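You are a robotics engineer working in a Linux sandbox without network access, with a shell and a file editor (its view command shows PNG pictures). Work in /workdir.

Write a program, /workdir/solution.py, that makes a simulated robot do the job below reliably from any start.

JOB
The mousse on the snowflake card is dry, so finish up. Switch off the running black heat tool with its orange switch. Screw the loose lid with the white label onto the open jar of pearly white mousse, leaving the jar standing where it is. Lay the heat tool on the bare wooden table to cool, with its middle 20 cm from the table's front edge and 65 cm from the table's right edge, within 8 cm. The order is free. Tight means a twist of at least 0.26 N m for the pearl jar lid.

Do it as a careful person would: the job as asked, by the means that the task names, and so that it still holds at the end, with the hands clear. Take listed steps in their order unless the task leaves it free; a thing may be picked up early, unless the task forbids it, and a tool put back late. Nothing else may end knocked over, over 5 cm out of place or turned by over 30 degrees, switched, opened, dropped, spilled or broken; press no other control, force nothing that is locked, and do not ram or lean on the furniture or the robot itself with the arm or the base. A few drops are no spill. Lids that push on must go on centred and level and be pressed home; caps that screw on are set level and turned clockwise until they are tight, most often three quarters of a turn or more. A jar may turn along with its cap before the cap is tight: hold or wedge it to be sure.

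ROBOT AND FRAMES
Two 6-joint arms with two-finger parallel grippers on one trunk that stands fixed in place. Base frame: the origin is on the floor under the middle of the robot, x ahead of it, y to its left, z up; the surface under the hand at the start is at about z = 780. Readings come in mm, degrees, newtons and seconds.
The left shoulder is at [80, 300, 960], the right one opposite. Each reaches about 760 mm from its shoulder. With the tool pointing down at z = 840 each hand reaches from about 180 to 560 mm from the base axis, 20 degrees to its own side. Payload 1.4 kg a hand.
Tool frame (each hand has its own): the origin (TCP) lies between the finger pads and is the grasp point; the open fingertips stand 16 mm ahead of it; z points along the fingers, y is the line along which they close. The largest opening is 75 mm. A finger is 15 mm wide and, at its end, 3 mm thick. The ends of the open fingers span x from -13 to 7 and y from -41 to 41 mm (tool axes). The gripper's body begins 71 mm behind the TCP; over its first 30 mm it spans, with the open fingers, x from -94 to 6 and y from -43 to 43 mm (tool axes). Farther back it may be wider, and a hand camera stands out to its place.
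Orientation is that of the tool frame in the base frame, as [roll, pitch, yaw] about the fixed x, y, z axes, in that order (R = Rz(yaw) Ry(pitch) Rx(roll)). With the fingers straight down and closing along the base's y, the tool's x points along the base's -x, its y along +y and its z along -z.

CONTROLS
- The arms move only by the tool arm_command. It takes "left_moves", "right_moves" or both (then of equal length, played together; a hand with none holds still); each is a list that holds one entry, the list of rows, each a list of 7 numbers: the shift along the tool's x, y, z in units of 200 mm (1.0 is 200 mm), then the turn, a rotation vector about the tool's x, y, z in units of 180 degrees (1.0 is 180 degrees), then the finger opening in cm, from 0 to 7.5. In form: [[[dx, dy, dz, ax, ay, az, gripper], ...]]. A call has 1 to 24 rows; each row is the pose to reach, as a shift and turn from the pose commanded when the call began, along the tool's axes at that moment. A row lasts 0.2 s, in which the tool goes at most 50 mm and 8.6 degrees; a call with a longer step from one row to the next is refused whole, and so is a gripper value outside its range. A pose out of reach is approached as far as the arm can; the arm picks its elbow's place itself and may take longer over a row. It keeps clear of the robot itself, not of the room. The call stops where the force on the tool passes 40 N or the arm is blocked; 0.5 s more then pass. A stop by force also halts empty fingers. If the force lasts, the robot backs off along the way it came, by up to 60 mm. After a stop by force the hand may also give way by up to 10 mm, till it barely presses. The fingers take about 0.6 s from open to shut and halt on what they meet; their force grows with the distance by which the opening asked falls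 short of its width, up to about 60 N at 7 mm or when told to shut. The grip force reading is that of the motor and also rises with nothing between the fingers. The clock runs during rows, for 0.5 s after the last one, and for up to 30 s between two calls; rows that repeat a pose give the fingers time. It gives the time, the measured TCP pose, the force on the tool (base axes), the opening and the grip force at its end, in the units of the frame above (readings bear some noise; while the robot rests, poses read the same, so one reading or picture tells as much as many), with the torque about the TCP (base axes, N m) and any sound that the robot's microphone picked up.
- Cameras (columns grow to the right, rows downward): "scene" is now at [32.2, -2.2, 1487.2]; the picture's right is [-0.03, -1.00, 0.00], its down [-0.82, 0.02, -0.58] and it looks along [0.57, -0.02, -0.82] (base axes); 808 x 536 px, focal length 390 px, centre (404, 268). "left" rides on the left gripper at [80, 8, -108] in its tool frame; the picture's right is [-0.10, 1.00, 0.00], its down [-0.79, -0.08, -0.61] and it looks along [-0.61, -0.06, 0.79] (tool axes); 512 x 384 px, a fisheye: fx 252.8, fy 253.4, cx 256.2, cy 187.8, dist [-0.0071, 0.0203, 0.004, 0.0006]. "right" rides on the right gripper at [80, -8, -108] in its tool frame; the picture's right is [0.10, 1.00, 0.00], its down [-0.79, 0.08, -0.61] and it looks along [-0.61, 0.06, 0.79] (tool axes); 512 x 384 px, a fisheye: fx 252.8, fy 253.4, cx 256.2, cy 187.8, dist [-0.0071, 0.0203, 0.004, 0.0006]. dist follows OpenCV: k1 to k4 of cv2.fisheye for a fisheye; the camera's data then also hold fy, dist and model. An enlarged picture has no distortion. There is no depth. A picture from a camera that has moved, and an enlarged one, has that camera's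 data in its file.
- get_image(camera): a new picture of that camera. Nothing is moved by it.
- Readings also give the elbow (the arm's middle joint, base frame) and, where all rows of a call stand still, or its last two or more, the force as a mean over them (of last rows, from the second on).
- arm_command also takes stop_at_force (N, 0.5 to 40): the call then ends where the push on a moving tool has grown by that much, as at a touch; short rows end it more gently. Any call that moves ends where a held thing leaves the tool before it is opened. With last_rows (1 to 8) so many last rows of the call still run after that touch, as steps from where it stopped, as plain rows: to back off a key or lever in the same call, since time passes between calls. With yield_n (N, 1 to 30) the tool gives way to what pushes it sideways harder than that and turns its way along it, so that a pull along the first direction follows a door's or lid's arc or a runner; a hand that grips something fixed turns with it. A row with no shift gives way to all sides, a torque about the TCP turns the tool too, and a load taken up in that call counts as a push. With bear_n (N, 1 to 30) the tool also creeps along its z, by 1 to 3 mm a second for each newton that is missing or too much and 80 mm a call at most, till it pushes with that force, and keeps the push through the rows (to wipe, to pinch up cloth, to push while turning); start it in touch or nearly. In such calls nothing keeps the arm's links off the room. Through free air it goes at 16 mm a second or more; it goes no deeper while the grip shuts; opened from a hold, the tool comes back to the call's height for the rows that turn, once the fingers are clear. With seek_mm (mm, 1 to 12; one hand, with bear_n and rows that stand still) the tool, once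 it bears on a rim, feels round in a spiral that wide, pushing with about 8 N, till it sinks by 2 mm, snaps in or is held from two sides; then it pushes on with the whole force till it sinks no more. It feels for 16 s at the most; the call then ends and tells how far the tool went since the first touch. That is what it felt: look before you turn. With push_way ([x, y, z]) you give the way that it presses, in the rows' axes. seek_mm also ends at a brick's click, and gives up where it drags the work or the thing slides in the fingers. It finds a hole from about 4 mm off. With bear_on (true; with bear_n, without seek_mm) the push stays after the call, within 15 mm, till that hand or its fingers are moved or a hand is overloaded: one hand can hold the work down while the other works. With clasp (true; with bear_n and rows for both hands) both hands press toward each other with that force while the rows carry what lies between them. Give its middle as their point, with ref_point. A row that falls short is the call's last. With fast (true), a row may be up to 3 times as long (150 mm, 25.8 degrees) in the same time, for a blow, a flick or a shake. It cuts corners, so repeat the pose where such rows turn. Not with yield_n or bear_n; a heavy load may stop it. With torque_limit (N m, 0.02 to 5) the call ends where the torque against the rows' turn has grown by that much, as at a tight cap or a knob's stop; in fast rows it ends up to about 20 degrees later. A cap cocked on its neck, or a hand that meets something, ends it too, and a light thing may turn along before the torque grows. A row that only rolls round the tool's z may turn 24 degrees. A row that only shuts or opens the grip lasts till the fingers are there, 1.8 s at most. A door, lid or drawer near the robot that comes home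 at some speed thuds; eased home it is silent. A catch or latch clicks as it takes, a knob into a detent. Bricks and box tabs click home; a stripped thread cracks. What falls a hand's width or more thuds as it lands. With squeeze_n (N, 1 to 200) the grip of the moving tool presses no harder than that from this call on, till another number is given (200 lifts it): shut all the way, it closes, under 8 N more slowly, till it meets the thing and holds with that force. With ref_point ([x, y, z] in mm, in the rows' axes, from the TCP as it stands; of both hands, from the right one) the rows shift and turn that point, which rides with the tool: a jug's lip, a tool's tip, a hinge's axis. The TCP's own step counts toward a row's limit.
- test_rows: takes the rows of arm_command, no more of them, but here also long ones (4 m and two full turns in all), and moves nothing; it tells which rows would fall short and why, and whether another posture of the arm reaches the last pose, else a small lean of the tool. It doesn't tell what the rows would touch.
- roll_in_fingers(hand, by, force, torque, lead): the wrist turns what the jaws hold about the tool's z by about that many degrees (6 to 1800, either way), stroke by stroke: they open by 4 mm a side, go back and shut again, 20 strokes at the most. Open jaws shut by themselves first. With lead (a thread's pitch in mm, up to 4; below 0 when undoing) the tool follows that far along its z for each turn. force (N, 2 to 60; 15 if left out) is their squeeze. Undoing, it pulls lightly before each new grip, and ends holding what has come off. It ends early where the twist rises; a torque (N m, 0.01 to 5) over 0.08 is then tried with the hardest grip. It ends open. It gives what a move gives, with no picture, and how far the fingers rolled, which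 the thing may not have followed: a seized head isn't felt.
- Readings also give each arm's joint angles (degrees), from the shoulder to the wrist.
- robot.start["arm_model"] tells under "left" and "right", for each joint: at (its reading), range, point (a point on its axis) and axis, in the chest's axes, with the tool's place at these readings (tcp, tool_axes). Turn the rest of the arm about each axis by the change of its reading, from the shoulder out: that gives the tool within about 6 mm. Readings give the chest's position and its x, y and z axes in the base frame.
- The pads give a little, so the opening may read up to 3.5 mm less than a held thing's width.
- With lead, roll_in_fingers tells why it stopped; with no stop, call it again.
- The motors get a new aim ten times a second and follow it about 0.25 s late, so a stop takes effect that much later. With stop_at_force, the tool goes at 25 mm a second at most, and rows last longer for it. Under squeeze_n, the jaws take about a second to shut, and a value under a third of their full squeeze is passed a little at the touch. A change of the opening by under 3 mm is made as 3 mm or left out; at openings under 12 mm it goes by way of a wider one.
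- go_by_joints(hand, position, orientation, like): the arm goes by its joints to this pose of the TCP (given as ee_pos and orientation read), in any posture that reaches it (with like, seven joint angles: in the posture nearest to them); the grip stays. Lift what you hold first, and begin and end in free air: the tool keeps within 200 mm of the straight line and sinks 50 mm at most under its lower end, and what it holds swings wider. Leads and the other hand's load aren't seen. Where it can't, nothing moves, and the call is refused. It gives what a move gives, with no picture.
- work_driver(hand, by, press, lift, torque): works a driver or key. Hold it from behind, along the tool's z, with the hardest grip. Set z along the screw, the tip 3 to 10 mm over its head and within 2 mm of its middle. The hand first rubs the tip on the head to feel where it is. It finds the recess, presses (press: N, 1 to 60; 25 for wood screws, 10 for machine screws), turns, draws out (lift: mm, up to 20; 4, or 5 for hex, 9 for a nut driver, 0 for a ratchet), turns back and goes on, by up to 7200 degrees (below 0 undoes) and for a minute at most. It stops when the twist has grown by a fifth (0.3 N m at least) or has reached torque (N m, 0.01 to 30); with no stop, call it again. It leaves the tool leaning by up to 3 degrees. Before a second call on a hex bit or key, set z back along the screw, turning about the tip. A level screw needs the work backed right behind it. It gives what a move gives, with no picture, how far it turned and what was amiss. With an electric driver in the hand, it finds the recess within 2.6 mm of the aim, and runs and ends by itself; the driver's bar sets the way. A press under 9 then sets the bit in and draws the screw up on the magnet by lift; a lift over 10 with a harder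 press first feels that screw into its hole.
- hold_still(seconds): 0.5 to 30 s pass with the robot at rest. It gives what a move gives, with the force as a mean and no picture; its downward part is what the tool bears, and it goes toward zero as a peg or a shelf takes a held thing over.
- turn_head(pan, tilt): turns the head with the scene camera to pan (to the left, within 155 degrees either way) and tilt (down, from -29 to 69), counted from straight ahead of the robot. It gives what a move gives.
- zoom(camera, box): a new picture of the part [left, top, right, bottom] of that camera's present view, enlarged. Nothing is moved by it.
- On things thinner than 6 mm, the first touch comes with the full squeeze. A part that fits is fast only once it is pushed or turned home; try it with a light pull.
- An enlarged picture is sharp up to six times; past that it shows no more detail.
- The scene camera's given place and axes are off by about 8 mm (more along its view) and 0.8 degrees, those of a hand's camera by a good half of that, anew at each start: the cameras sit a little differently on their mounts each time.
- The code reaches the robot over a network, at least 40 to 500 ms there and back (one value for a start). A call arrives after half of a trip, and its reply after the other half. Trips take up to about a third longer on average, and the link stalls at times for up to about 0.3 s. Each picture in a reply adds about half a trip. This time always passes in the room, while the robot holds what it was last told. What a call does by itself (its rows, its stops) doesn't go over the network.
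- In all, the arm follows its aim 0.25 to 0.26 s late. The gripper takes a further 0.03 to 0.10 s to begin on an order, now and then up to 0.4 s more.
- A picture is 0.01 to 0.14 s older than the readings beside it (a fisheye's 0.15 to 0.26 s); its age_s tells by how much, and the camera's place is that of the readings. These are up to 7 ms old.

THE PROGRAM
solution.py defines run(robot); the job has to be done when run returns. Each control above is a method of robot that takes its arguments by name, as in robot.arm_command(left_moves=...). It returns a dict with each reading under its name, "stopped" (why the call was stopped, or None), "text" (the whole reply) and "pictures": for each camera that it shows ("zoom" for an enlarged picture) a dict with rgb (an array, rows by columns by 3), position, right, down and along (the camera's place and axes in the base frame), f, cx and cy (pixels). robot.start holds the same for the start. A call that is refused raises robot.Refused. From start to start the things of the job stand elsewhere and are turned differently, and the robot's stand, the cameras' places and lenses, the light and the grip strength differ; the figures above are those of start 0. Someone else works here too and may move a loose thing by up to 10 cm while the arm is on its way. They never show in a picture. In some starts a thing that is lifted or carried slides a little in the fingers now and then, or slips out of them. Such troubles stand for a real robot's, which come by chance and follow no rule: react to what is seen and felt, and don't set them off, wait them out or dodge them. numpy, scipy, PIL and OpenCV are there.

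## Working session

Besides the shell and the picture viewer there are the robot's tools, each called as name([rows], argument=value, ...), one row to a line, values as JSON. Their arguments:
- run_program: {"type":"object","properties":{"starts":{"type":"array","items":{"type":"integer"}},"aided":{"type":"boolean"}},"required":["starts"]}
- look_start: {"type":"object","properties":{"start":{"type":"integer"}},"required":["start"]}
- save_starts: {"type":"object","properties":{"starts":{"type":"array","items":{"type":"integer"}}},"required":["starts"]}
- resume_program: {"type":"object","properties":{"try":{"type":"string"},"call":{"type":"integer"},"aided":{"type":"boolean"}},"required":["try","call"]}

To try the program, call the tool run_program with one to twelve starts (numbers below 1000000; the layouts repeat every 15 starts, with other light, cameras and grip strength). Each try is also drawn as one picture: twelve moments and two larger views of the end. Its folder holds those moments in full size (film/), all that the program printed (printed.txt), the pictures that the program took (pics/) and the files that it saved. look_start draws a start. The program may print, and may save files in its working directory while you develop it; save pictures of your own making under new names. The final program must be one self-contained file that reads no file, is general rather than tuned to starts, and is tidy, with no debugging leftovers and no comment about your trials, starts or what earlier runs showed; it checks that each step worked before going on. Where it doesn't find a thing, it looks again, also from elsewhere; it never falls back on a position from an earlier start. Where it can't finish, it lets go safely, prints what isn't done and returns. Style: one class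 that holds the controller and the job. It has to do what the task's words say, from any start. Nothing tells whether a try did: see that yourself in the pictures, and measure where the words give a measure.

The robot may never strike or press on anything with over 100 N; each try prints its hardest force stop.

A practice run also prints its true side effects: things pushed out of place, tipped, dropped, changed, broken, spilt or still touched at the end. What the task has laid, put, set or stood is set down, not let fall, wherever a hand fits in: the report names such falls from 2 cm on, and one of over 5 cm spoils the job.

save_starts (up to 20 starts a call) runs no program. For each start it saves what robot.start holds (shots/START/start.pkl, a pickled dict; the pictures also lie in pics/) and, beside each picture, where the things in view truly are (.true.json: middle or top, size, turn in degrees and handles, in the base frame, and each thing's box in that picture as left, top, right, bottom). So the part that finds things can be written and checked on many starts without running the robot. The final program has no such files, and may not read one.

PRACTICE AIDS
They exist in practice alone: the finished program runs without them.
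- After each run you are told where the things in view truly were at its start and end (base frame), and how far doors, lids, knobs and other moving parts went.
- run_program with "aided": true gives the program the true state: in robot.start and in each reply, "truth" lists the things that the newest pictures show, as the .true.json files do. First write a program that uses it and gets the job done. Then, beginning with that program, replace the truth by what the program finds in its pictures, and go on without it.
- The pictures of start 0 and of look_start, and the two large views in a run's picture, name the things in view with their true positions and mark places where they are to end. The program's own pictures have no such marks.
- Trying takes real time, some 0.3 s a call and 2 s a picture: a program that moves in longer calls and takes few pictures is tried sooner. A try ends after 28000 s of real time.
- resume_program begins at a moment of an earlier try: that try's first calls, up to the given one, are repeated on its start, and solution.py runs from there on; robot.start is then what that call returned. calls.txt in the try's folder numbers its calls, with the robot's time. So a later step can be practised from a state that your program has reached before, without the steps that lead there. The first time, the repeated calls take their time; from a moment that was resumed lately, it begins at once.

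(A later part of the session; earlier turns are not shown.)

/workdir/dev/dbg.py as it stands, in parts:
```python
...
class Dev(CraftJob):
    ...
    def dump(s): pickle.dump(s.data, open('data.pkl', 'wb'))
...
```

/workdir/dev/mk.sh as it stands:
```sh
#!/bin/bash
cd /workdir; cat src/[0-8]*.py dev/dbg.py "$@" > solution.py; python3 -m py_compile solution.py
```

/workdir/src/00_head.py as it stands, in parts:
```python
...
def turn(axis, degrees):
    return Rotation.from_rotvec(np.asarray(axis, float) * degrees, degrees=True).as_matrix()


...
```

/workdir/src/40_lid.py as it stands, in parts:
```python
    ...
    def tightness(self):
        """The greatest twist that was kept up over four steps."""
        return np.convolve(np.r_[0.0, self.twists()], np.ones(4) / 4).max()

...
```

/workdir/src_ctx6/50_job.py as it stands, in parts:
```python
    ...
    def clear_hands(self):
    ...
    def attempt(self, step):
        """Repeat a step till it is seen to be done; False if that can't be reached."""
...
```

```bash
cd /workdir && cat src/40_lid*; cat dev/dbg.py dev/e10.py dev/e24.py dev/ed.py
```

```text
    # ---------------------------------------------------------------- the lid

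    def spot_lid(self):
        height = TABLE_Z + (JAR_HEIGHT + 5 if self.seated else LID_HEIGHT)

        def recognise(pic, place):
            lid = find_label(pic, place, least=0.6)
            return None if lid is None else Lid(on_plane(pic, project(pic, lid.top), place), Z)

        return self.spot("the lid", lambda pic: disc_candidates(pic, height, whiteness, 26, 33), 75, recognise)

    def spot_jar(self, lid):
        def candidates(pic):
            places = disc_candidates(pic, TABLE_Z + JAR_HEIGHT, greyness, 28, 46)
            return [place for place in places if np.linalg.norm(place - lid.top) > 50]

        def recognise(pic, place):
            rim = find_rim(pic, place)
            return None if rim is None else on_plane(pic, project(pic, rim), place)

        return self.spot("the open jar", candidates, 75, recognise)

    def lies_on_jar(self, lid):
        return self.jar is not None and np.linalg.norm((lid.top - self.jar)[:2]) < 55

    @staticmethod
    def lid_pose(lid, grasp, beyond, above):
        """The hand's pose whose pads stand so far beyond and above the middle of the lid's label.

        A grasp is the hand's yaw and lean.
        """
        level = tilting(Z, lid.up)
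        R = level @ pointing(*grasp)
        return lid.top + level @ turn(Z, grasp[0]) @ [beyond, 0, above] - R @ PAD, R

    def reaches_lid(self, hand, lid, grasp, elbow):
        return all(self.reaches(hand, *self.lid_pose(lid, grasp, *where), elbow) for where in ((0, -5), (22, 35)))

    def choose_grasp(self, lid):
        """The hand that carries the lid and its grasp: the fingers clear of the jar, the elbow well bent."""
        fingers = np.array([[beyond, side, 0] for beyond in (-8, 20, 46) for side in (-42, 42)])
        grasps = []
        for hand, angle, lean in itertools.product(self.chain, range(-90, 91, 15), (LID_LEAN, 18, 26)):
            if all(self.reaches_lid(hand, Lid(top, Z), (self.azimuth(hand, top) + angle, lean), 42)
                   for top in (lid.top, self.jar)):
                yaw = self.azimuth(hand, lid.top) + angle
                gap = np.linalg.norm((lid.top + fingers @ turn(Z, yaw).T - self.jar)[:, :2], axis=1).min()
                crowding = 0 if self.lies_on_jar(lid) else max(JAR_RADIUS + 25 - gap, 0) ** 2
                stretch = np.linalg.norm((self.jar + lid.top) / 2 - self.chain[hand]["point"][0])
                grasps.append((crowding + stretch + abs(angle) + 10 * lean, hand, (yaw, lean)))
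        if not grasps:
            raise Unfinished("no hand reaches both the lid and the jar")
        return min(grasps)[1:]

    def in_hand(self, hand, lid):
        """A lid in the tool's frame."""
        p, R = self.pose(hand)
        return Lid((lid.top - p) @ R, lid.up @ R)

    def in_base(self, hand, held):
        p, R = self.pose(hand)
        return Lid(p + R @ held.top, R @ held.up)

    def look_at_lid(self, hand, lid):
        for radius in (58, 190):
            found = find_label(self.close_up(hand, lid.top, radius), *lid)
            if found is not None:
                return found
        raise Mishap("the hand's camera doesn't show the lid")

    def grasp_lid(self, hand, lid, grasp):
        """The lid is barely narrower than the open fingers: go down past its middle, slide back to it and shut.

        Gives the lid as it lay, and as it is held.
        """
        for above, within in ((22, 3.0), (-4.5, 1.5)):
            for _ in range(3):
                self.settle(hand, *self.lid_pose(lid, grasp, 22, above), within=within, pace=10)
                before, lid = lid, self.look_at_lid(hand, lid)
                shift = np.linalg.norm(lid.top - before.top)
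                if shift > 8 * within:
                    raise Mishap("the lid has moved")
                if shift < 1.5 * within:
                    break
        self.settle(hand, *self.lid_pose(lid, grasp, 0, -4.5), within=1.5, pace=4)
        if abs(self.set_grip(hand, 0, squeeze_n=SQUEEZE) - 2 * LID_RADIUS + 1.5) > 3:
            raise Mishap("the fingers missed the lid")
        return lid, self.in_hand(hand, self.look_at_lid(hand, lid))

    def release_lid(self, hand, held):
        """Open the fingers, slide them off the lid and raise them; gives where the lid is left."""
        lid, (p, R) = self.in_base(hand, held), self.pose(hand)
        away = unit(np.cross(R[:, 1], lid.up))
        self.set_grip(hand, OPEN)
        self.move(hand, p + 16 * away + 4 * lid.up, R, pace=5)
        self.move(hand, p + 22 * away + 30 * lid.up, R, pace=10)
        return lid

    def look_at_mouth(self, hand, held, level, offset):
        """Find the held lid and the jar's mouth in one picture.

        Gives how the lid is held, and its underside's offset from the mouth (expected as given) or None.
        """
        lid, frame = self.in_base(hand, held), tilting(Z, level)
        rim = lid.top - frame @ (offset + LID_HEIGHT * Z)
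        pic = self.close_up(hand, (lid.top + rim) / 2, 48 + np.linalg.norm(lid.top - rim) / 2)
        lid, rim = find_label(pic, *lid), find_rim(pic, rim, level)
        if lid is None or not self.holds(hand):
            raise Mishap("the lid has slipped")
        return self.in_hand(hand, lid), None if rim is None else (lid.top - rim) @ frame - LID_HEIGHT * Z

    @staticmethod
    def carrying(held, level, grasp, seat, beyond, above, tilt=HOOK_TILT):
        """The hand's pose that holds the lid so far beyond and above its seat, with its near edge low by tilt."""
        R = pointing(*grasp)
        R = turn(R[:, 1], -tilt) @ tilting(R @ held.up, level) @ R
        return seat + turn(Z, grasp[0]) @ [beyond, 0, above] - R @ held.top, R

    def find_seat(self, hand, held, level, grasp, seat):
        """Look from over the jar for the seat: the middle of the label when the lid lies on the jar's rim.

        Gives how the lid is held and the seat, both anew.
        """
        near, far = (20, 58), (36, 76)
        where = near
        for _ in range(5):
            self.settle(hand, *self.carrying(held, level, grasp, seat, *where), within=4, pace=12)
            held, offset = self.look_at_mouth(hand, held, level, self.in_base(hand, held).top - seat)
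            if offset is None and where == far:
                break
            if offset is not None:
                before, seat = seat, self.in_base(hand, held).top - offset
                if where == near and np.linalg.norm(seat - before) < 6:
                    return held, seat
            where = far if offset is None else near
        raise Mishap("the hand's camera doesn't show the jar's mouth")

    def press_lid(self, hand, held, angle, pushes, level=None):
        """Turn the lid clockwise from where it is while bearing down on it; gives the torque against the turn.

        The readings err mostly at the wrist, so the push is aimed plumb through the lid's axis at that height.
        """
        lid = self.in_base(hand, held)
        level = lid.up if level is None else level
        R = tilting(lid.up, level) @ self.pose(hand)[1]
        turns = [(a / 360 * THREAD_PITCH, turn(level, -a) @ R) for a in np.linspace(0, angle, len(pushes) + 1)[1:]]
        self.bear(hand, [(lid.top - sunk * level - turned @ held.top, turned) for sunk, turned in turns],
                  -np.outer(pushes, Z), held.top + WRIST * held.up)
        return self.torque(hand) @ self.in_base(hand, held).up

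    def hook_lid(self, hand, held, level, grasp, seat, sweep):
        """Feel for the rim short of the seat with the lid's near edge low, move on, level the lid and turn it in.

        The low edge meets the jar's neck and centres it in the lid. True if the lid has sunk over the neck.
        """
        def pose(*where):
            return self.carrying(held, level, grasp, seat, *where)

        def height():
            return (self.in_base(hand, held).top - seat)[2]

        short = -sweep - 6
        self.move(hand, *pose(short, 24), pace=12)
        self.settle(hand, *pose(short, 11), within=1.5, pace=5)
        self.move(hand, *pose(short, -5), pace=3)
        self.bear(hand, [pose(short, height())], [-3 * level], held.top)
        rim = height()
        self.relax(hand)
        if -9 < rim < 3.5:
            self.follow(hand, [pose(beyond, rim + 1) for beyond in np.linspace(short, sweep, 9)[1:]])
            self.follow(hand, [pose(sweep + 2 * s, rim + 1 - 7 * s, HOOK_TILT * (1 - s)) for s in np.arange(1, 7) / 6])
            self.press_lid(hand, held, 0, [4, 8], level)
            if height() > rim - 13:
                self.seated = True  # Till the open mouth is seen again, the lid may have caught.
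                with contextlib.suppress(Mishap):  # A lid that snaps down stops the call.
                    self.press_lid(hand, held, 20, [14] * 4, level)
                self.press_lid(hand, held, 0, [9, 4, 0])
                if rim - 12 < height() < rim - 2.2:
                    return True
            self.relax(hand)
        self.move(hand, self.pose(hand)[0] + 22 * Z, pace=8)
        return False

    def set_lid_on(self, spotted):
        """Carry the lid low to the jar and start it on the thread; where that fails, set it down again."""
        hand, grasp = self.choose_grasp(spotted)
        self.calibrate(hand)
        self.move(hand, *self.lid_pose(spotted, grasp, 22, 70))
        lid, held = self.grasp_lid(hand, self.look_at_lid(hand, spotted), grasp)
        swung = self.azimuth(hand, self.jar) - self.azimuth(hand, lid.top)
        level, seat = Z, self.jar + LID_HEIGHT * Z
        if angle_between(lid.up, Z) < 7 and not self.lies_on_jar(lid):
            level = turn(Z, swung) @ lid.up
            seat += lid.top - spotted.top if np.linalg.norm(lid.top - spotted.top) < 22 else 0
        (p, R), grasp = self.pose(hand), (grasp[0] + swung, grasp[1])
        retreat = np.r_[p[:2], seat[2] + 22], R
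        self.settle(hand, *retreat, within=5, pace=8)
        try:
            held, seat = self.find_seat(hand, held, level, grasp, seat)
            for sweep in (5, 9, 12):
                if self.hook_lid(hand, held, level, grasp, seat, sweep):
                    break
                held, seat = self.find_seat(hand, held, level, grasp, seat)
                self.seated = False
            else:
                raise Mishap("the lid doesn't go over the jar's neck")
        except Mishap:
            if self.holds(hand):
                retreat = self.carrying(held, level, grasp, seat, 0, 22, 0) if self.seated else retreat
                self.relax(hand)
                self.move(hand, np.r_[self.pose(hand)[0][:2], retreat[0][2]], pace=8)
                self.move(hand, *retreat, pace=12)
            raise
        self.release_lid(hand, held)
        self.park(hand)

    def stroke_yaws(self, hand, lid):
        """The longest run of yaws, in the order of turning, at which a hand can take the lid and bear down on it."""
        azimuth, runs = self.azimuth(hand, lid.top), [[]]
        nearer = Lid(lid.top - 12 * X, lid.up)

        def aim(yaw, above, push):
            q = self.inverse(hand, *self.lid_pose(nearer, (yaw, LID_LEAN), 0, above), self.chain[hand]["at"])[0]
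            return self.strained(hand, q, -push * lid.up, np.zeros(3))

        for yaw in azimuth + np.arange(STROKE, -STROKE - 1, -15):
            path = [aim(azimuth, 20, 0)] + [aim(yaw, -12, push) for push in np.linspace(0, LID_PUSH + 5, 5)]
            if self.reaches_lid(hand, lid, (yaw, LID_LEAN), 20) and self.allows(hand, path):
                runs[-1].append(yaw)
            else:
                runs.append([])
        return max(runs, key=len)

    def yaw_off_reach(self, hand, lid):
        """How far a hand is turned from the heading along which its arm reaches for the lid."""
        return (heading(-self.pose(hand)[1][:, 0]) - self.azimuth(hand, lid.top) + 180) % 360 - 180

    def swing(self, hand, lid, yaw):
        """Turn the open hand above the lid, the way round that its last joint allows."""
        start = self.azimuth(hand, lid.top) + self.yaw_off_reach(hand, lid)
        yaws = np.linspace(start, yaw, int(abs(yaw - start) / 7) + 2)
        poses = [self.lid_pose(lid, (angle, LID_LEAN), 22, 28) for angle in yaws]
        self.move(hand, *poses[0])
        self.follow(hand, poses[1:])

    def twists(self):
        """The torques felt against the lid's turn, beyond that of the freely running thread."""
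        return np.array(self.torques) - np.median(self.torques[:10] or [0.0])

    def tightness(self):
        """The greatest twist that was kept up over four steps."""
        return np.convolve(np.r_[0.0, self.twists()], np.ones(4) / 4).max()

    def sealing_steps(self):
        return np.sum(self.twists() > SEAL_TWIST)

    def lid_needs_turning(self):
        """False once the lid is well tight, and also where the jar only turns along or the thread never ends."""
        return self.tightness() < TIGHT + 0.035 and self.sealing_steps() < 28 and len(self.torques) < 70

    def turn_lid(self, hand, held):
        """One stroke, in short steps once the seal is felt. The push keeps the jar from turning along.

        The stroke ends early where the jar begins to wander or the hand to tip.
        """
        push, twist, last_step = LID_PUSH - 3, 0.0, self.sealing_steps() + 10
        for pushes in (np.linspace(8, push, 5), [push]):
            self.press_lid(hand, held, 0, pushes)
        first = lid = self.in_base(hand, held)
        while self.lid_needs_turning() and self.sealing_steps() < last_step:
            (p, R), angle = self.pose(hand), 15 if twist < SEAL_TWIST else 5
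            astray = np.linalg.norm((lid.top - first.top)[:2]) > 5 or angle_between(lid.up, first.up) > 3
            if astray or self.yaw_off_reach(hand, lid) < -STROKE or not self.reaches(hand, p, turn(Z, -angle) @ R, 20):
                break
            push = min(push + 0.7 * (LID_PUSH - self.force(hand)[2]), LID_PUSH + 10)
            try:
                self.torques.append(self.press_lid(hand, held, angle, [push] * 3))
            except Cramped:
                break
            lid, twist = self.in_base(hand, held), self.twists()[-1]
        self.press_lid(hand, held, -8 * max(twist, 0), np.linspace(push, 0, 6)[1:])

    def screw_lid(self, lid):
        """Turn the lid stroke by stroke till it is tight, with the hand that has the most room for it.

        The push is truest with the hand in line with its arm, so the last strokes begin near there.
        """
        def room(side):
            stretch = np.linalg.norm(lid.top - self.chain[side]["point"][0])
            return min(len(self.stroke_yaws(side, lid)), 8) - stretch / 40

        hand, last_yaws = max(self.chain, key=room), itertools.cycle((15, -15, 45))
        self.calibrate(hand)
        self.move(hand, *self.lid_pose(lid, (self.azimuth(hand, lid.top), LID_LEAN), 22, 50))
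        for _ in range(12):
            lid = self.look_at_lid(hand, lid)
            if lid.top[2] < TABLE_Z + LID_HEIGHT + 11:
                self.seated, self.jar = False, None
                raise Mishap("the lid lies on the table")
            if angle_between(lid.up, Z) > 12:
                self.seated = False
                raise Mishap("the lid lies askew")
            yaws = np.array(self.stroke_yaws(hand, lid))
            if len(yaws) == 0:
                raise Unfinished("no hand has room to turn the lid")
            wanted = self.azimuth(hand, lid.top) + (next(last_yaws) if self.tightness() > SEAL_TWIST else STROKE)
            yaw = min(max(wanted, yaws[-1] + 30), yaws[0])
            self.swing(hand, lid, yaw)
            held = self.grasp_lid(hand, lid, (yaw, LID_LEAN))[1]
            self.turn_lid(hand, held)
            lid = self.release_lid(hand, held)
            if not self.lid_needs_turning():
                self.seated = self.tightness() > SEAL_TWIST
                break
        self.swing(hand, lid, self.azimuth(hand, lid.top))
        self.park(hand)

    def close_jar(self):
        """One go at closing the jar; True if the lid was felt to be tight and is seen on the jar."""
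        lid = self.spot_lid()
        if not self.seated:
            if not self.lies_on_jar(lid):
                self.jar = self.spot_jar(lid)
            self.torques = []
            self.set_lid_on(lid)
        elif self.lid_needs_turning():
            self.jar = np.r_[lid.top[:2], TABLE_Z + JAR_HEIGHT]
            self.screw_lid(lid)
        elif self.tightness() < TIGHT:
            raise Unfinished("the jar turns along before the lid is tight")
        else:
            return True
        return False

import pickle
np.set_printoptions(precision=1, suppress=True, linewidth=200)
class Dev(CraftJob):
    def __init__(s, robot):
        pics = robot.start.setdefault('pictures', {})
        for c in ('scene', 'left', 'right'):
            if c not in pics: pics[c] = robot.get_image(camera=c)['pictures'][c]
        s.truth = {}; s.data = []; super().__init__(robot); s.note(robot.start); s.verbose = False; s.loud = True
    def note(s, rep):
        t = rep.get('truth')
        if t:
            for x in (t['things'] if isinstance(t, dict) else t): s.truth[x['name']] = x
    def take(s, rep):
        s.note(rep); return super().take(rep)
    def T(s, n): return np.array(s.truth[n]['centre'], float)
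    def tr(s, *names):
        out = []
        for n in names:
            t = s.truth.get(n)
            if t: out.append(f"{n.split()[-1]} {[int(v) for v in t['centre']]} {t.get('yaw', t.get('now'))} {t.get('tilt', '')}")
        return ' '.join(out)
    def show(s, h, tag='', *names):
        l = s.state
        print(tag, h[0], 't', l['clock'], s.pose(h)[0], 'F', s.force(h), 'T', np.round(np.array(l[h+'_torque'])*100), 'w', l[h+'_grip_width'], s.tr(*names), l['stopped'] or '')
    def keep(s, tag, pic, **kw):
        s.data.append(dict(tag=tag, pic=pic, poses={h: s.pose(h) for h in s.chain}, width={h: s.width(h) for h in s.chain}, truth=dict(s.truth), **kw)); return pic
    def close_up(s, camera, point, radius):
        import sys
        return s.keep(sys._getframe(1).f_code.co_name, super().close_up(camera, point, radius), point=point, camera=camera)
    def turn_head(s, pan, tilt):
        return s.keep(f'head{pan}', super().turn_head(pan, tilt))
    def set_grip(s, hand, *a, **k):
        w = super().set_grip(hand, *a, **k)
        if s.loud: s.show(hand, 'grip', *(('heat tool', 'wire stand') if s.jar is None else ('pearl jar lid', 'pearl mousse jar')))
        return w
    def steer(s, hand, *a, **k):
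        import sys
        try: super().steer(hand, *a, **k)
        finally:
            f = sys._getframe(1); names = []
            while f and f.f_code.co_name != 'run': names.append(f.f_code.co_name); f = f.f_back
            if s.verbose and s.verbose(names):
                s.show(hand, '/'.join(n for n in names[::-1] if n not in ('follow', 'move'))[-24:], *(('heat tool', 'heat tool switch', 'wire stand') if s.jar is None else ('pearl jar lid', 'pearl mousse jar')))
    def dump(s): pickle.dump(s.data, open('data.pkl', 'wb'))
    def look_at_lid(s, hand, lid):
        t = super().look_at_lid(hand, lid)
        if s.loud: print('    lid', t.top, np.degrees(t.up[:2]), 'rel', s.in_hand(hand, t).top)
        return t
    def look_at_mouth(s, hand, *a):
        h, m = super().look_at_mouth(hand, *a)
        if s.loud: print('    offset', m, 'true', s.T('pearl jar lid') - s.T('pearl mousse jar') - [0, 0, 21.75] if s.truth else '', 'held', h.top, np.degrees(h.up[:2]))
        return h, m
    def look_at_heat_tool(s, tool):
        t = super().look_at_heat_tool(tool); p, R = s.pose('right')
        if s.loud: print('    tool', t.centre, Rotation.from_matrix(t.frame).as_euler('ZYX', degrees=True), round(t.rocker_angle, 1), t.running, 'end', (p + R @ FINGER_END - t.centre) @ t.frame)
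        return t
    def press_lid(s, hand, held, angle, pushes, level=None):
        t = super().press_lid(hand, held, angle, pushes, level)
        if s.loud: s.show(hand, f'p{angle:.0f} {t:.2f} up {np.degrees(s.in_base(hand, held).up[:2])}', 'pearl jar lid', 'pearl mousse jar')
        return t
    def in_base(s, hand, held):
        import sys
        f = sys._getframe(1)
        if f.f_code.co_name == 'height' and s.truth and s.state['clock'] != getattr(s, 'last', 0):
            s.last = s.state['clock']; a = unit(np.cross(s.pose(hand)[1][:, 1], Z)); F = np.c_[a, np.cross(Z, a), Z]
            print('      true', (s.T('pearl jar lid') - s.T('pearl mousse jar') - [0, 0, 21.75]) @ F, 'tilts', s.truth['pearl jar lid'].get('tilt'), s.truth['pearl mousse jar'].get('tilt'), 'jar', s.T('pearl mousse jar')[:2], 'F', s.force(hand) @ F, 'read', (super().in_base(hand, held).top - f.f_locals['seat']) @ F)
        return super().in_base(hand, held)
    def choose_grasp(s, lid):
        g = super().choose_grasp(lid); print('   grasp', g[0], np.array(g[1])); return g
def run(robot):
    j = Dev(robot); j.verbose = lambda n: 'relax' in n or 'level_rocker' in n or ('carry_heat_tool' in n and 'home_in' not in n and 'park' not in n and 'set_down' not in n)
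    import contextlib, io
    out = io.StringIO()
    try:
        with contextlib.redirect_stdout(out): j.run()
    finally:
        open('log.txt', 'w').write(out.getvalue()); j.dump()
        print('\n'.join(l for l in out.getvalue().splitlines() if l.startswith(('Trouble', 'While', 'Not', 'The', '   sunk', '   grasp'))), np.round(100 * j.twists()[-6:]), len(j.torques), round(j.tightness(), 3), 'run', round(np.median(j.torques[:10] or [0]), 2), 'strokes', out.getvalue().count('\np-'))
PLAN = {(348, 41): 0.0, (432, 69): 0.15, (477, 96): 0.3, (365, 16): 0.45, (413, -17): 0.6, (312, 26): 0.8, (277, 72): 0.95, (420, -60): 0.38}
class D2(Dev):
    plan = None
    def follow(s, hand, poses):
        import sys
        if sys._getframe(1).f_code.co_name != 'carry_heat_tool' or s.plan is None: return super().follow(hand, poses)
        super().follow(hand, poses[:int(s.plan * len(poses))]); s.plan = None
        s.show(hand, 'DROP', 'heat tool')
        s.grip[hand] = 7.5; s.send(hand, [(np.zeros(3), np.zeros(3))] * 3)
        s.show(hand, 'DROP done', 'heat tool')
        raise Mishap('emulated slip')
def run(robot):
    j = D2(robot); j.verbose = lambda n: 'relax' in n or ('carry_heat_tool' in n and 'home_in' not in n and 'park' not in n and 'set_down' not in n)
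    j.plan = PLAN[tuple(int(v) for v in j.T('pearl mousse jar')[:2])]; print(j.plan)
    import contextlib, io
    out = io.StringIO()
    try:
        with contextlib.redirect_stdout(out): j.clear_hands(); print('The result', j.attempt(j.lay_heat_tool), j.attempt(j.switch_off))
    finally:
        open('log.txt', 'w').write(out.getvalue()); j.dump()
        print('\n'.join(l[:200] for l in out.getvalue().splitlines() if l.startswith(('Trouble', 'While', 'Not', 'The', '   grasp', 'DROP'))))
def sub(f, a, b):
    s=open(f).read(); assert s.count(a)==1,(f,a,s.count(a)); open(f,'w').write(s.replace(a,b))
def between(f, a, b, new):
    s=open(f).read(); i=s.index(a); k=s.index(b,i) if b else len(s); open(f,'w').write(s[:i]+new+s[k:])
```

```bash
cd /workdir && cp -r src src_ctx7 && cat > dev/e25.py <<'EOF'
class D2(Dev):
    """The first sighting of each thing is off by 4 to 10 cm, as if the thing was moved while the arm was on its way."""
    done = None
    def off(s, name):
        s.done = s.done or set()
        if name in s.done: return np.zeros(3)
        s.done.add(name)
        a, r = s.rng.uniform(0, 360), s.rng.uniform(40, 100)
        d = turn(Z, a) @ X * r; print('FAKE', name, d)
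        return d
    def carry_heat_tool(s, t):
        return super().carry_heat_tool(t._replace(centre=t.centre + s.off('tool')))
    def set_lid_on(s, lid):
        if 'lid' not in s.done:
            return super().set_lid_on(lid._replace(top=lid.top + s.off('lid')))
        s.jar = s.jar + s.off('jar')
        return super().set_lid_on(lid)
def run(robot):
    j = D2(robot); j.verbose = lambda n: 'relax' in n
    j.rng = np.random.default_rng(int(abs(robot.start['pictures']['scene']['position'][0]) * 1000))
    import contextlib, io
    out = io.StringIO()
    try:
        with contextlib.redirect_stdout(out): j.run()
    finally:
        open('log.txt', 'w').write(out.getvalue())
        print('\n'.join(l[:200] for l in out.getvalue().splitlines() if l.startswith(('Trouble', 'While', 'Not', 'The', '   grasp', 'FAKE'))), round(j.tightness(), 3))
EOF
dev/mk.sh dev/e25.py && echo ok
```

```text
ok
```

run_program(starts=[9563,0,2,4,6,11])

```text
start 9563: the program ran to its end; ended at 382 s after 327 calls; force stops 0; side effects: none; picture: runs/049_start9563/film.png
truly, at the start (base frame, mm): heat tool switch middle [617.0, -53.0, 841.0], turned to 14.0 degrees (shut 0.0, open 14.0); pearl mousse jar middle [477.0, 96.0, 795.0], turned -6.0 degrees; heat tool middle [641.0, -28.0, 813.0], turned 45.0 degrees; craft table middle [702.0, 50.0, 390.0], turned -90.0 degrees; pearl jar lid middle [440.0, 210.0, 787.0], turned -90.0 degrees; craft spatula middle [400.0, 454.0, 786.0], turned -90.0 degrees; plain teal card middle [595.0, 435.0, 780.0], its own corners [[536.0, 501.0, 780.0], [546.0, 361.0, 780.0], [654.0, 369.0, 780.0], [644.0, 509.0, 780.0]], 100% lying open; heat tool cord middle [655.0, -359.0, 788.0]; left tape strip middle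 [643.0, 54.0, 789.0], turned -90.0 degrees; heat tool plug middle [680.0, -525.0, 828.0], turned -90.0 degrees; right tape strip middle [683.0, -82.0, 789.0], turned -90.0 degrees; white card middle [730.0, 440.0, 780.0], its own corners [[682.0, 514.0, 780.0], [670.0, 375.0, 780.0], [778.0, 366.0, 780.0], [790.0, 505.0, 780.0]], 100% lying open; wire stand middle [682.0, -52.0, 813.0], turned to 0.0 degrees (shut 0.0, open 65.0); teal snowflake card middle [712.0, 96.0, 787.0], its own corners [[625.0, 112.0, 787.0], [718.0, 7.0, 788.0], [798.0, 79.0, 787.0], [706.0, 184.0, 787.0]], 100% lying open; snowflake stencil middle [677.0, -7.0, 787.0], turned -84.0 degrees; glass craft mat middle [733.0, 41.0, 783.0], turned -90.0 degrees
truly, at the end (base frame, mm): heat tool switch middle [451.0, -168.0, 834.0], turned to -0.1 degrees (shut 0.0, open 14.0); pearl mousse jar middle [483.0, 101.0, 795.0], turned -29.0 degrees; heat tool middle [444.0, -133.0, 806.0], turned 98.0 degrees; craft table middle [702.0, 50.0, 390.0], turned -90.0 degrees; craft spatula middle [400.0, 454.0, 786.0], turned -90.0 degrees; plain teal card middle [595.0, 435.0, 780.0], its own corners [[536.0, 501.0, 780.0], [546.0, 361.0, 780.0], [654.0, 369.0, 780.0], [644.0, 509.0, 780.0]], 100% lying open; wire stand middle [488.0, -115.0, 804.0], turned to 0.0 degrees (shut 0.0, open 65.0); pearl jar lid middle [483.0, 101.0, 806.0], turned -39.0 degrees; heat tool cord middle [656.0, -396.0, 787.0]; heat tool plug middle [680.0, -525.0, 828.0], turned -90.0 degrees
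truly, parts that move: heat tool switch turns from 0 (shut) to 14 (open) degrees: 14 at the start, -2 to 14 on the way, -0.1 at the end; wire stand turns from 0 (shut) to 65 (open) degrees: 0 at the start, 0 to 0 on the way, 0 at the end
FAKE tool [-61.1   1.5   0. ]
Trouble: the hand's camera doesn't show the heat tool
FAKE lid [ 34.4 -20.7   0. ]
   grasp left [42.7 10. ]
The job is done. 0.306

start 0: the program ran to its end; ended at 272 s after 266 calls; force stops 0; side effects: none; picture: runs/049_start0/film.png
truly, at the start (base frame, mm): heat tool switch middle [567.0, -103.0, 841.0], turned to 14.0 degrees (shut 0.0, open 14.0); pearl mousse jar middle [322.0, 6.0, 795.0], turned 79.0 degrees; heat tool middle [591.0, -78.0, 813.0], turned 45.0 degrees; craft table middle [652.0, 0.0, 390.0], turned -90.0 degrees; pearl jar lid middle [390.0, 160.0, 787.0], turned -90.0 degrees; craft spatula middle [350.0, 404.0, 786.0], turned -90.0 degrees; plain teal card middle [545.0, 385.0, 780.0], its own corners [[486.0, 451.0, 780.0], [496.0, 311.0, 780.0], [604.0, 319.0, 780.0], [594.0, 459.0, 780.0]], 100% lying open; heat tool cord middle [605.0, -409.0, 788.0]; right tape strip middle [633.0, -132.0, 789.0], turned -90.0 degrees; wire stand middle [632.0, -102.0, 813.0], turned to 0.0 degrees (shut 0.0, open 65.0); white card middle [680.0, 390.0, 780.0], its own corners [[632.0, 464.0, 780.0], [620.0, 325.0, 780.0], [728.0, 316.0, 780.0], [740.0, 455.0, 780.0]], 100% lying open; snowflake stencil middle [627.0, -57.0, 787.0], turned -84.0 degrees; left tape strip middle [593.0, 4.0, 789.0], turned -90.0 degrees; heat tool plug middle [630.0, -575.0, 828.0], turned -90.0 degrees; teal snowflake card middle [662.0, 46.0, 787.0], its own corners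 [[575.0, 62.0, 787.0], [668.0, -43.0, 788.0], [748.0, 29.0, 787.0], [656.0, 134.0, 787.0]], 100% lying open; far tape strip middle [713.0, -35.0, 789.0], turned -90.0 degrees
truly, at the end (base frame, mm): heat tool switch middle [397.0, -245.0, 834.0], turned to -0.1 degrees (shut 0.0, open 14.0); pearl mousse jar middle [323.0, 6.0, 795.0], turned 72.0 degrees; heat tool middle [404.0, -210.0, 806.0], turned 78.0 degrees; craft table middle [652.0, 0.0, 390.0], turned -90.0 degrees; craft spatula middle [350.0, 404.0, 786.0], turned -90.0 degrees; wire stand middle [451.0, -209.0, 806.0], turned to 0.0 degrees (shut 0.0, open 65.0); plain teal card middle [545.0, 385.0, 780.0], its own corners [[486.0, 451.0, 780.0], [496.0, 311.0, 780.0], [604.0, 319.0, 780.0], [594.0, 459.0, 780.0]], 100% lying open; heat tool cord middle [589.0, -450.0, 788.0]; pearl jar lid middle [323.0, 6.0, 806.0], turned -23.0 degrees; heat tool plug middle [630.0, -575.0, 828.0], turned -90.0 degrees; white card middle [680.0, 390.0, 780.0], its own corners [[632.0, 464.0, 780.0], [620.0, 325.0, 780.0], [728.0, 316.0, 780.0], [740.0, 455.0, 780.0]], 100% lying open
truly, parts that move: heat tool switch turns from 0 (shut) to 14 (open) degrees: 14 at the start, -2.1 to 14 on the way, -0.1 at the end; wire stand turns from 0 (shut) to 65 (open) degrees: 0 at the start, 0 to 0 on the way, 0 at the end
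FAKE tool [95.5  4.2  0. ]
FAKE lid [56.6 24.3  0. ]
   grasp left [-15.1  10. ]
The job is done. 0.306

start 2: the program ran to its end; ended at 277 s after 271 calls; force stops 0; side effects: none; picture: runs/049_start2/film.png
truly, at the start (base frame, mm): heat tool switch middle [617.0, -153.0, 841.0], turned to 14.0 degrees (shut 0.0, open 14.0); pearl mousse jar middle [420.0, -60.0, 795.0], turned 141.0 degrees; heat tool middle [641.0, -128.0, 813.0], turned 45.0 degrees; craft table middle [702.0, -50.0, 390.0], turned -90.0 degrees; craft spatula middle [400.0, 354.0, 786.0], turned -90.0 degrees; pearl jar lid middle [440.0, 110.0, 787.0], turned -90.0 degrees; plain teal card middle [595.0, 335.0, 780.0], its own corners [[536.0, 401.0, 780.0], [546.0, 261.0, 780.0], [654.0, 269.0, 780.0], [644.0, 409.0, 780.0]], 100% lying open; heat tool cord middle [655.0, -459.0, 788.0]; right tape strip middle [683.0, -182.0, 789.0], turned -90.0 degrees; wire stand middle [682.0, -152.0, 813.0], turned to 0.0 degrees (shut 0.0, open 65.0); white card middle [730.0, 340.0, 780.0], its own corners [[682.0, 414.0, 780.0], [670.0, 275.0, 780.0], [778.0, 266.0, 780.0], [790.0, 405.0, 780.0]], 100% lying open; snowflake stencil middle [677.0, -107.0, 787.0], turned -84.0 degrees; left tape strip middle [643.0, -46.0, 789.0], turned -90.0 degrees; glass craft mat middle [733.0, -59.0, 783.0], turned -90.0 degrees; heat tool plug middle [680.0, -625.0, 828.0], turned -90.0 degrees; far tape strip middle [763.0, -85.0, 789.0], turned -90.0 degrees
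truly, at the end (base frame, mm): heat tool switch middle [441.0, -277.0, 834.0], turned to -0.1 degrees (shut 0.0, open 14.0); pearl mousse jar middle [425.0, -70.0, 795.0], turned 139.0 degrees; heat tool middle [447.0, -243.0, 806.0], turned 77.0 degrees; craft table middle [702.0, -50.0, 390.0], turned -90.0 degrees; craft spatula middle [400.0, 354.0, 786.0], turned -90.0 degrees; wire stand middle [495.0, -242.0, 804.0], turned to 0.0 degrees (shut 0.0, open 65.0); plain teal card middle [595.0, 335.0, 780.0], its own corners [[536.0, 401.0, 780.0], [546.0, 261.0, 780.0], [654.0, 269.0, 780.0], [644.0, 409.0, 780.0]], 100% lying open; pearl jar lid middle [425.0, -70.0, 806.0], turned -9.0 degrees; heat tool cord middle [629.0, -494.0, 788.0]
truly, parts that move: heat tool switch turns from 0 (shut) to 14 (open) degrees: 14 at the start, -2.4 to 14 on the way, -0.1 at the end; wire stand turns from 0 (shut) to 65 (open) degrees: 0 at the start, 0 to 0 on the way, 0 at the end
FAKE tool [ 21.9 -90.1   0. ]
FAKE lid [-59.6  17.    0. ]
   grasp left [-26.4  18. ]
The job is done. 0.295

start 4: the program ran to its end; ended at 383 s after 300 calls; force stops 0; side effects: none; picture: runs/049_start4/film.png
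truly, at the start (base frame, mm): heat tool switch middle [567.0, -103.0, 841.0], turned to 14.0 degrees (shut 0.0, open 14.0); pearl mousse jar middle [365.0, 16.0, 795.0], turned -141.0 degrees; heat tool middle [591.0, -78.0, 813.0], turned 45.0 degrees; craft table middle [652.0, 0.0, 390.0], turned -90.0 degrees; pearl jar lid middle [390.0, 160.0, 787.0], turned -90.0 degrees; craft spatula middle [350.0, 404.0, 786.0], turned -90.0 degrees; plain teal card middle [545.0, 385.0, 780.0], its own corners [[486.0, 451.0, 780.0], [496.0, 311.0, 780.0], [604.0, 319.0, 780.0], [594.0, 459.0, 780.0]], 100% lying open; heat tool cord middle [605.0, -409.0, 788.0]; right tape strip middle [633.0, -132.0, 789.0], turned -90.0 degrees; wire stand middle [632.0, -102.0, 813.0], turned to 0.0 degrees (shut 0.0, open 65.0); white card middle [680.0, 390.0, 780.0], its own corners [[632.0, 464.0, 780.0], [620.0, 325.0, 780.0], [728.0, 316.0, 780.0], [740.0, 455.0, 780.0]], 100% lying open; snowflake stencil middle [627.0, -57.0, 787.0], turned -84.0 degrees; heat tool plug middle [630.0, -575.0, 828.0], turned -90.0 degrees; left tape strip middle [593.0, 4.0, 789.0], turned -90.0 degrees; teal snowflake card middle [662.0, 46.0, 787.0], its own corners [[575.0, 62.0, 787.0], [668.0, -43.0, 788.0], [748.0, 29.0, 787.0], [656.0, 134.0, 787.0]], 100% lying open; far tape strip middle [713.0, -35.0, 789.0], turned -90.0 degrees
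truly, at the end (base frame, mm): heat tool switch middle [392.0, -221.0, 834.0], turned to -0.1 degrees (shut 0.0, open 14.0); pearl mousse jar middle [371.0, 13.0, 795.0], turned -148.0 degrees; heat tool middle [401.0, -187.0, 806.0], turned 73.0 degrees; craft table middle [652.0, 0.0, 390.0], turned -90.0 degrees; craft spatula middle [350.0, 404.0, 786.0], turned -90.0 degrees; wire stand middle [448.0, -190.0, 804.0], turned to 0.0 degrees (shut 0.0, open 65.0); plain teal card middle [545.0, 385.0, 780.0], its own corners [[486.0, 451.0, 780.0], [496.0, 311.0, 780.0], [604.0, 319.0, 780.0], [594.0, 459.0, 780.0]], 100% lying open; heat tool cord middle [576.0, -443.0, 788.0]; heat tool plug middle [630.0, -575.0, 828.0], turned -90.0 degrees; pearl jar lid middle [371.0, 13.0, 806.0], turned -24.0 degrees; white card middle [680.0, 390.0, 780.0], its own corners [[632.0, 464.0, 780.0], [620.0, 325.0, 780.0], [728.0, 316.0, 780.0], [740.0, 455.0, 780.0]], 100% lying open
truly, parts that move: heat tool switch turns from 0 (shut) to 14 (open) degrees: 14 at the start, -2.3 to 14 on the way, -0.1 at the end; wire stand turns from 0 (shut) to 65 (open) degrees: 0 at the start, 0 to 0 on the way, 0 at the end
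FAKE tool [-78.   17.7   0. ]
Trouble: the right hand was stopped: stopped in row 4 (right hand): the held thing left the tool; the commanded pose is now the measured one
FAKE lid [-44.8 -12.2   0. ]
   grasp left [-28.2  10. ]
The job is done. 0.3

start 6: the program ran to its end; ended at 420 s after 321 calls; force stops 0; side effects: none; picture: runs/049_start6/film.png
truly, at the start (base frame, mm): heat tool switch middle [567.0, -103.0, 841.0], turned to 14.0 degrees (shut 0.0, open 14.0); pearl mousse jar middle [439.0, 72.0, 795.0], turned 179.0 degrees; heat tool middle [591.0, -78.0, 813.0], turned 45.0 degrees; craft table middle [652.0, 0.0, 390.0], turned -90.0 degrees; pearl jar lid middle [390.0, 160.0, 787.0], turned -90.0 degrees; craft spatula middle [350.0, 404.0, 786.0], turned -90.0 degrees; plain teal card middle [545.0, 385.0, 780.0], its own corners [[486.0, 451.0, 780.0], [496.0, 311.0, 780.0], [604.0, 319.0, 780.0], [594.0, 459.0, 780.0]], 100% lying open; heat tool cord middle [605.0, -409.0, 788.0]; right tape strip middle [633.0, -132.0, 789.0], turned -90.0 degrees; wire stand middle [632.0, -102.0, 813.0], turned to 0.0 degrees (shut 0.0, open 65.0); white card middle [680.0, 390.0, 780.0], its own corners [[632.0, 464.0, 780.0], [620.0, 325.0, 780.0], [728.0, 316.0, 780.0], [740.0, 455.0, 780.0]], 100% lying open; snowflake stencil middle [627.0, -57.0, 787.0], turned -84.0 degrees; heat tool plug middle [630.0, -575.0, 828.0], turned -90.0 degrees; left tape strip middle [593.0, 4.0, 789.0], turned -90.0 degrees; teal snowflake card middle [662.0, 46.0, 787.0], its own corners [[575.0, 62.0, 787.0], [668.0, -43.0, 788.0], [748.0, 29.0, 787.0], [656.0, 134.0, 787.0]], 100% lying open; far tape strip middle [713.0, -35.0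, 789.0], turned -90.0 degrees
truly, at the end (base frame, mm): heat tool switch middle [384.0, -253.0, 834.0], turned to -0.1 degrees (shut 0.0, open 14.0); pearl mousse jar middle [437.0, 74.0, 795.0], turned 130.0 degrees; heat tool middle [389.0, -219.0, 806.0], turned 80.0 degrees; craft table middle [652.0, 0.0, 390.0], turned -90.0 degrees; craft spatula middle [350.0, 404.0, 786.0], turned -90.0 degrees; wire stand middle [436.0, -215.0, 804.0], turned to 0.0 degrees (shut 0.0, open 65.0); plain teal card middle [545.0, 385.0, 780.0], its own corners [[486.0, 451.0, 780.0], [496.0, 311.0, 780.0], [604.0, 319.0, 780.0], [594.0, 459.0, 780.0]], 100% lying open; heat tool cord middle [584.0, -452.0, 788.0]; pearl jar lid middle [437.0, 74.0, 806.0], turned -52.0 degrees; heat tool plug middle [630.0, -575.0, 828.0], turned -90.0 degrees; white card middle [680.0, 390.0, 780.0], its own corners [[632.0, 464.0, 780.0], [620.0, 325.0, 780.0], [728.0, 316.0, 780.0], [740.0, 455.0, 780.0]], 100% lying open
truly, parts that move: heat tool switch turns from 0 (shut) to 14 (open) degrees: 14 at the start, -3 to 14 on the way, -0.1 at the end; wire stand turns from 0 (shut) to 65 (open) degrees: 0 at the start, 0 to 0 on the way, 0 at the end
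FAKE tool [-20.8 -54.8   0. ]
FAKE lid [-58.1   0.5   0. ]
   grasp left [-27.9  10. ]
The job is done. 0.305

start 11: the program ran to its end; ended at 285 s after 298 calls; force stops 0; side effects: none; picture: runs/049_start11/film.png
truly, at the start (base frame, mm): heat tool switch middle [517.0, -103.0, 841.0], turned to 14.0 degrees (shut 0.0, open 14.0); pearl mousse jar middle [312.0, 26.0, 795.0], turned -48.0 degrees; heat tool middle [541.0, -78.0, 813.0], turned 45.0 degrees; craft table middle [602.0, 0.0, 390.0], turned -90.0 degrees; plain teal card middle [495.0, 385.0, 780.0], its own corners [[436.0, 451.0, 780.0], [446.0, 311.0, 780.0], [554.0, 319.0, 780.0], [544.0, 459.0, 780.0]], 100% lying open; pearl jar lid middle [340.0, 160.0, 787.0], turned -90.0 degrees; craft spatula middle [300.0, 404.0, 786.0], turned -90.0 degrees; heat tool cord middle [555.0, -409.0, 788.0]; right tape strip middle [583.0, -132.0, 789.0], turned -90.0 degrees; white card middle [630.0, 390.0, 780.0], its own corners [[582.0, 464.0, 780.0], [570.0, 325.0, 780.0], [678.0, 316.0, 780.0], [690.0, 455.0, 780.0]], 100% lying open; wire stand middle [582.0, -102.0, 813.0], turned to 0.0 degrees (shut 0.0, open 65.0); snowflake stencil middle [577.0, -57.0, 787.0], turned -84.0 degrees; heat tool plug middle [580.0, -575.0, 828.0], turned -90.0 degrees; left tape strip middle [543.0, 4.0, 789.0], turned -90.0 degrees; teal snowflake card middle [612.0, 46.0, 787.0], its own corners [[525.0, 62.0, 787.0], [618.0, -43.0, 788.0], [698.0, 29.0, 787.0], [606.0, 134.0, 787.0]], 100% lying open; brown gift tag middle [750.0, 370.0, 781.0], turned -82.0 degrees
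truly, at the end (base frame, mm): heat tool switch middle [364.0, -266.0, 834.0], turned to -0.1 degrees (shut 0.0, open 14.0); pearl mousse jar middle [312.0, 23.0, 795.0], turned -49.0 degrees; heat tool middle [370.0, -232.0, 806.0], turned 81.0 degrees; craft table middle [602.0, 0.0, 390.0], turned -90.0 degrees; craft spatula middle [300.0, 404.0, 786.0], turned -90.0 degrees; wire stand middle [417.0, -228.0, 806.0], turned to 0.0 degrees (shut 0.0, open 65.0); plain teal card middle [495.0, 385.0, 780.0], its own corners [[436.0, 451.0, 780.0], [446.0, 311.0, 780.0], [554.0, 319.0, 780.0], [544.0, 459.0, 780.0]], 100% lying open; heat tool cord middle [554.0, -459.0, 788.0]; heat tool plug middle [580.0, -575.0, 828.0], turned -90.0 degrees; white card middle [630.0, 390.0, 780.0], its own corners [[582.0, 464.0, 780.0], [570.0, 325.0, 780.0], [678.0, 316.0, 780.0], [690.0, 455.0, 780.0]], 100% lying open; pearl jar lid middle [312.0, 23.0, 806.0], turned -24.0 degrees; cotton rag middle [545.0, 696.0, 781.0], its own corners [[427.0, 809.0, 781.0], [428.0, 593.0, 781.0], [647.0, 592.0, 781.0], [647.0, 807.0, 782.0]], 100% lying open; right tape strip middle [583.0, -132.0, 789.0], turned -90.0 degrees
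truly, parts that move: heat tool switch turns from 0 (shut) to 14 (open) degrees: 14 at the start, -2.8 to 14 on the way, -0.1 at the end; wire stand turns from 0 (shut) to 65 (open) degrees: 0 at the start, 0 to 0 on the way, 0 at the end
FAKE tool [-39.1  84.9   0. ]
FAKE lid [-42.    1.9   0. ]
   grasp left [-29.  10.]
The job is done. 0.339
```

```bash
cd /workdir && cat > dev/e26.py <<'EOF'
class D2(Dev):
    done = False
    def set_lid_on(s, lid):
        if not s.done:
            s.done = True
            while True:
                a, r = s.rng.uniform(0, 360), s.rng.uniform(30, 100)
                d = turn(Z, a) @ X * r
                if np.linalg.norm((s.jar + d - lid.top)[:2]) > 85 and s.jar[0] + d[0] > 240: break
            print('FAKE jar', d)
            s.jar = s.jar + d
        return super().set_lid_on(lid)
def run(robot):
    j = D2(robot); j.verbose = lambda n: 'relax' in n
    j.rng = np.random.default_rng(int(abs(robot.start['pictures']['scene']['position'][0]) * 1000))
    import contextlib, io
    out = io.StringIO()
    try:
        with contextlib.redirect_stdout(out): j.clear_hands(); print('The result', j.attempt(j.close_jar))
    finally:
        open('log.txt', 'w').write(out.getvalue()); j.dump()
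        print('\n'.join(l[:200] for l in out.getvalue().splitlines() if l.startswith(('Trouble', 'While', 'Not', 'The', '   grasp', 'FAKE'))), round(j.tightness(), 3))
EOF
dev/mk.sh dev/e26.py && echo ok
```

```text
ok
```

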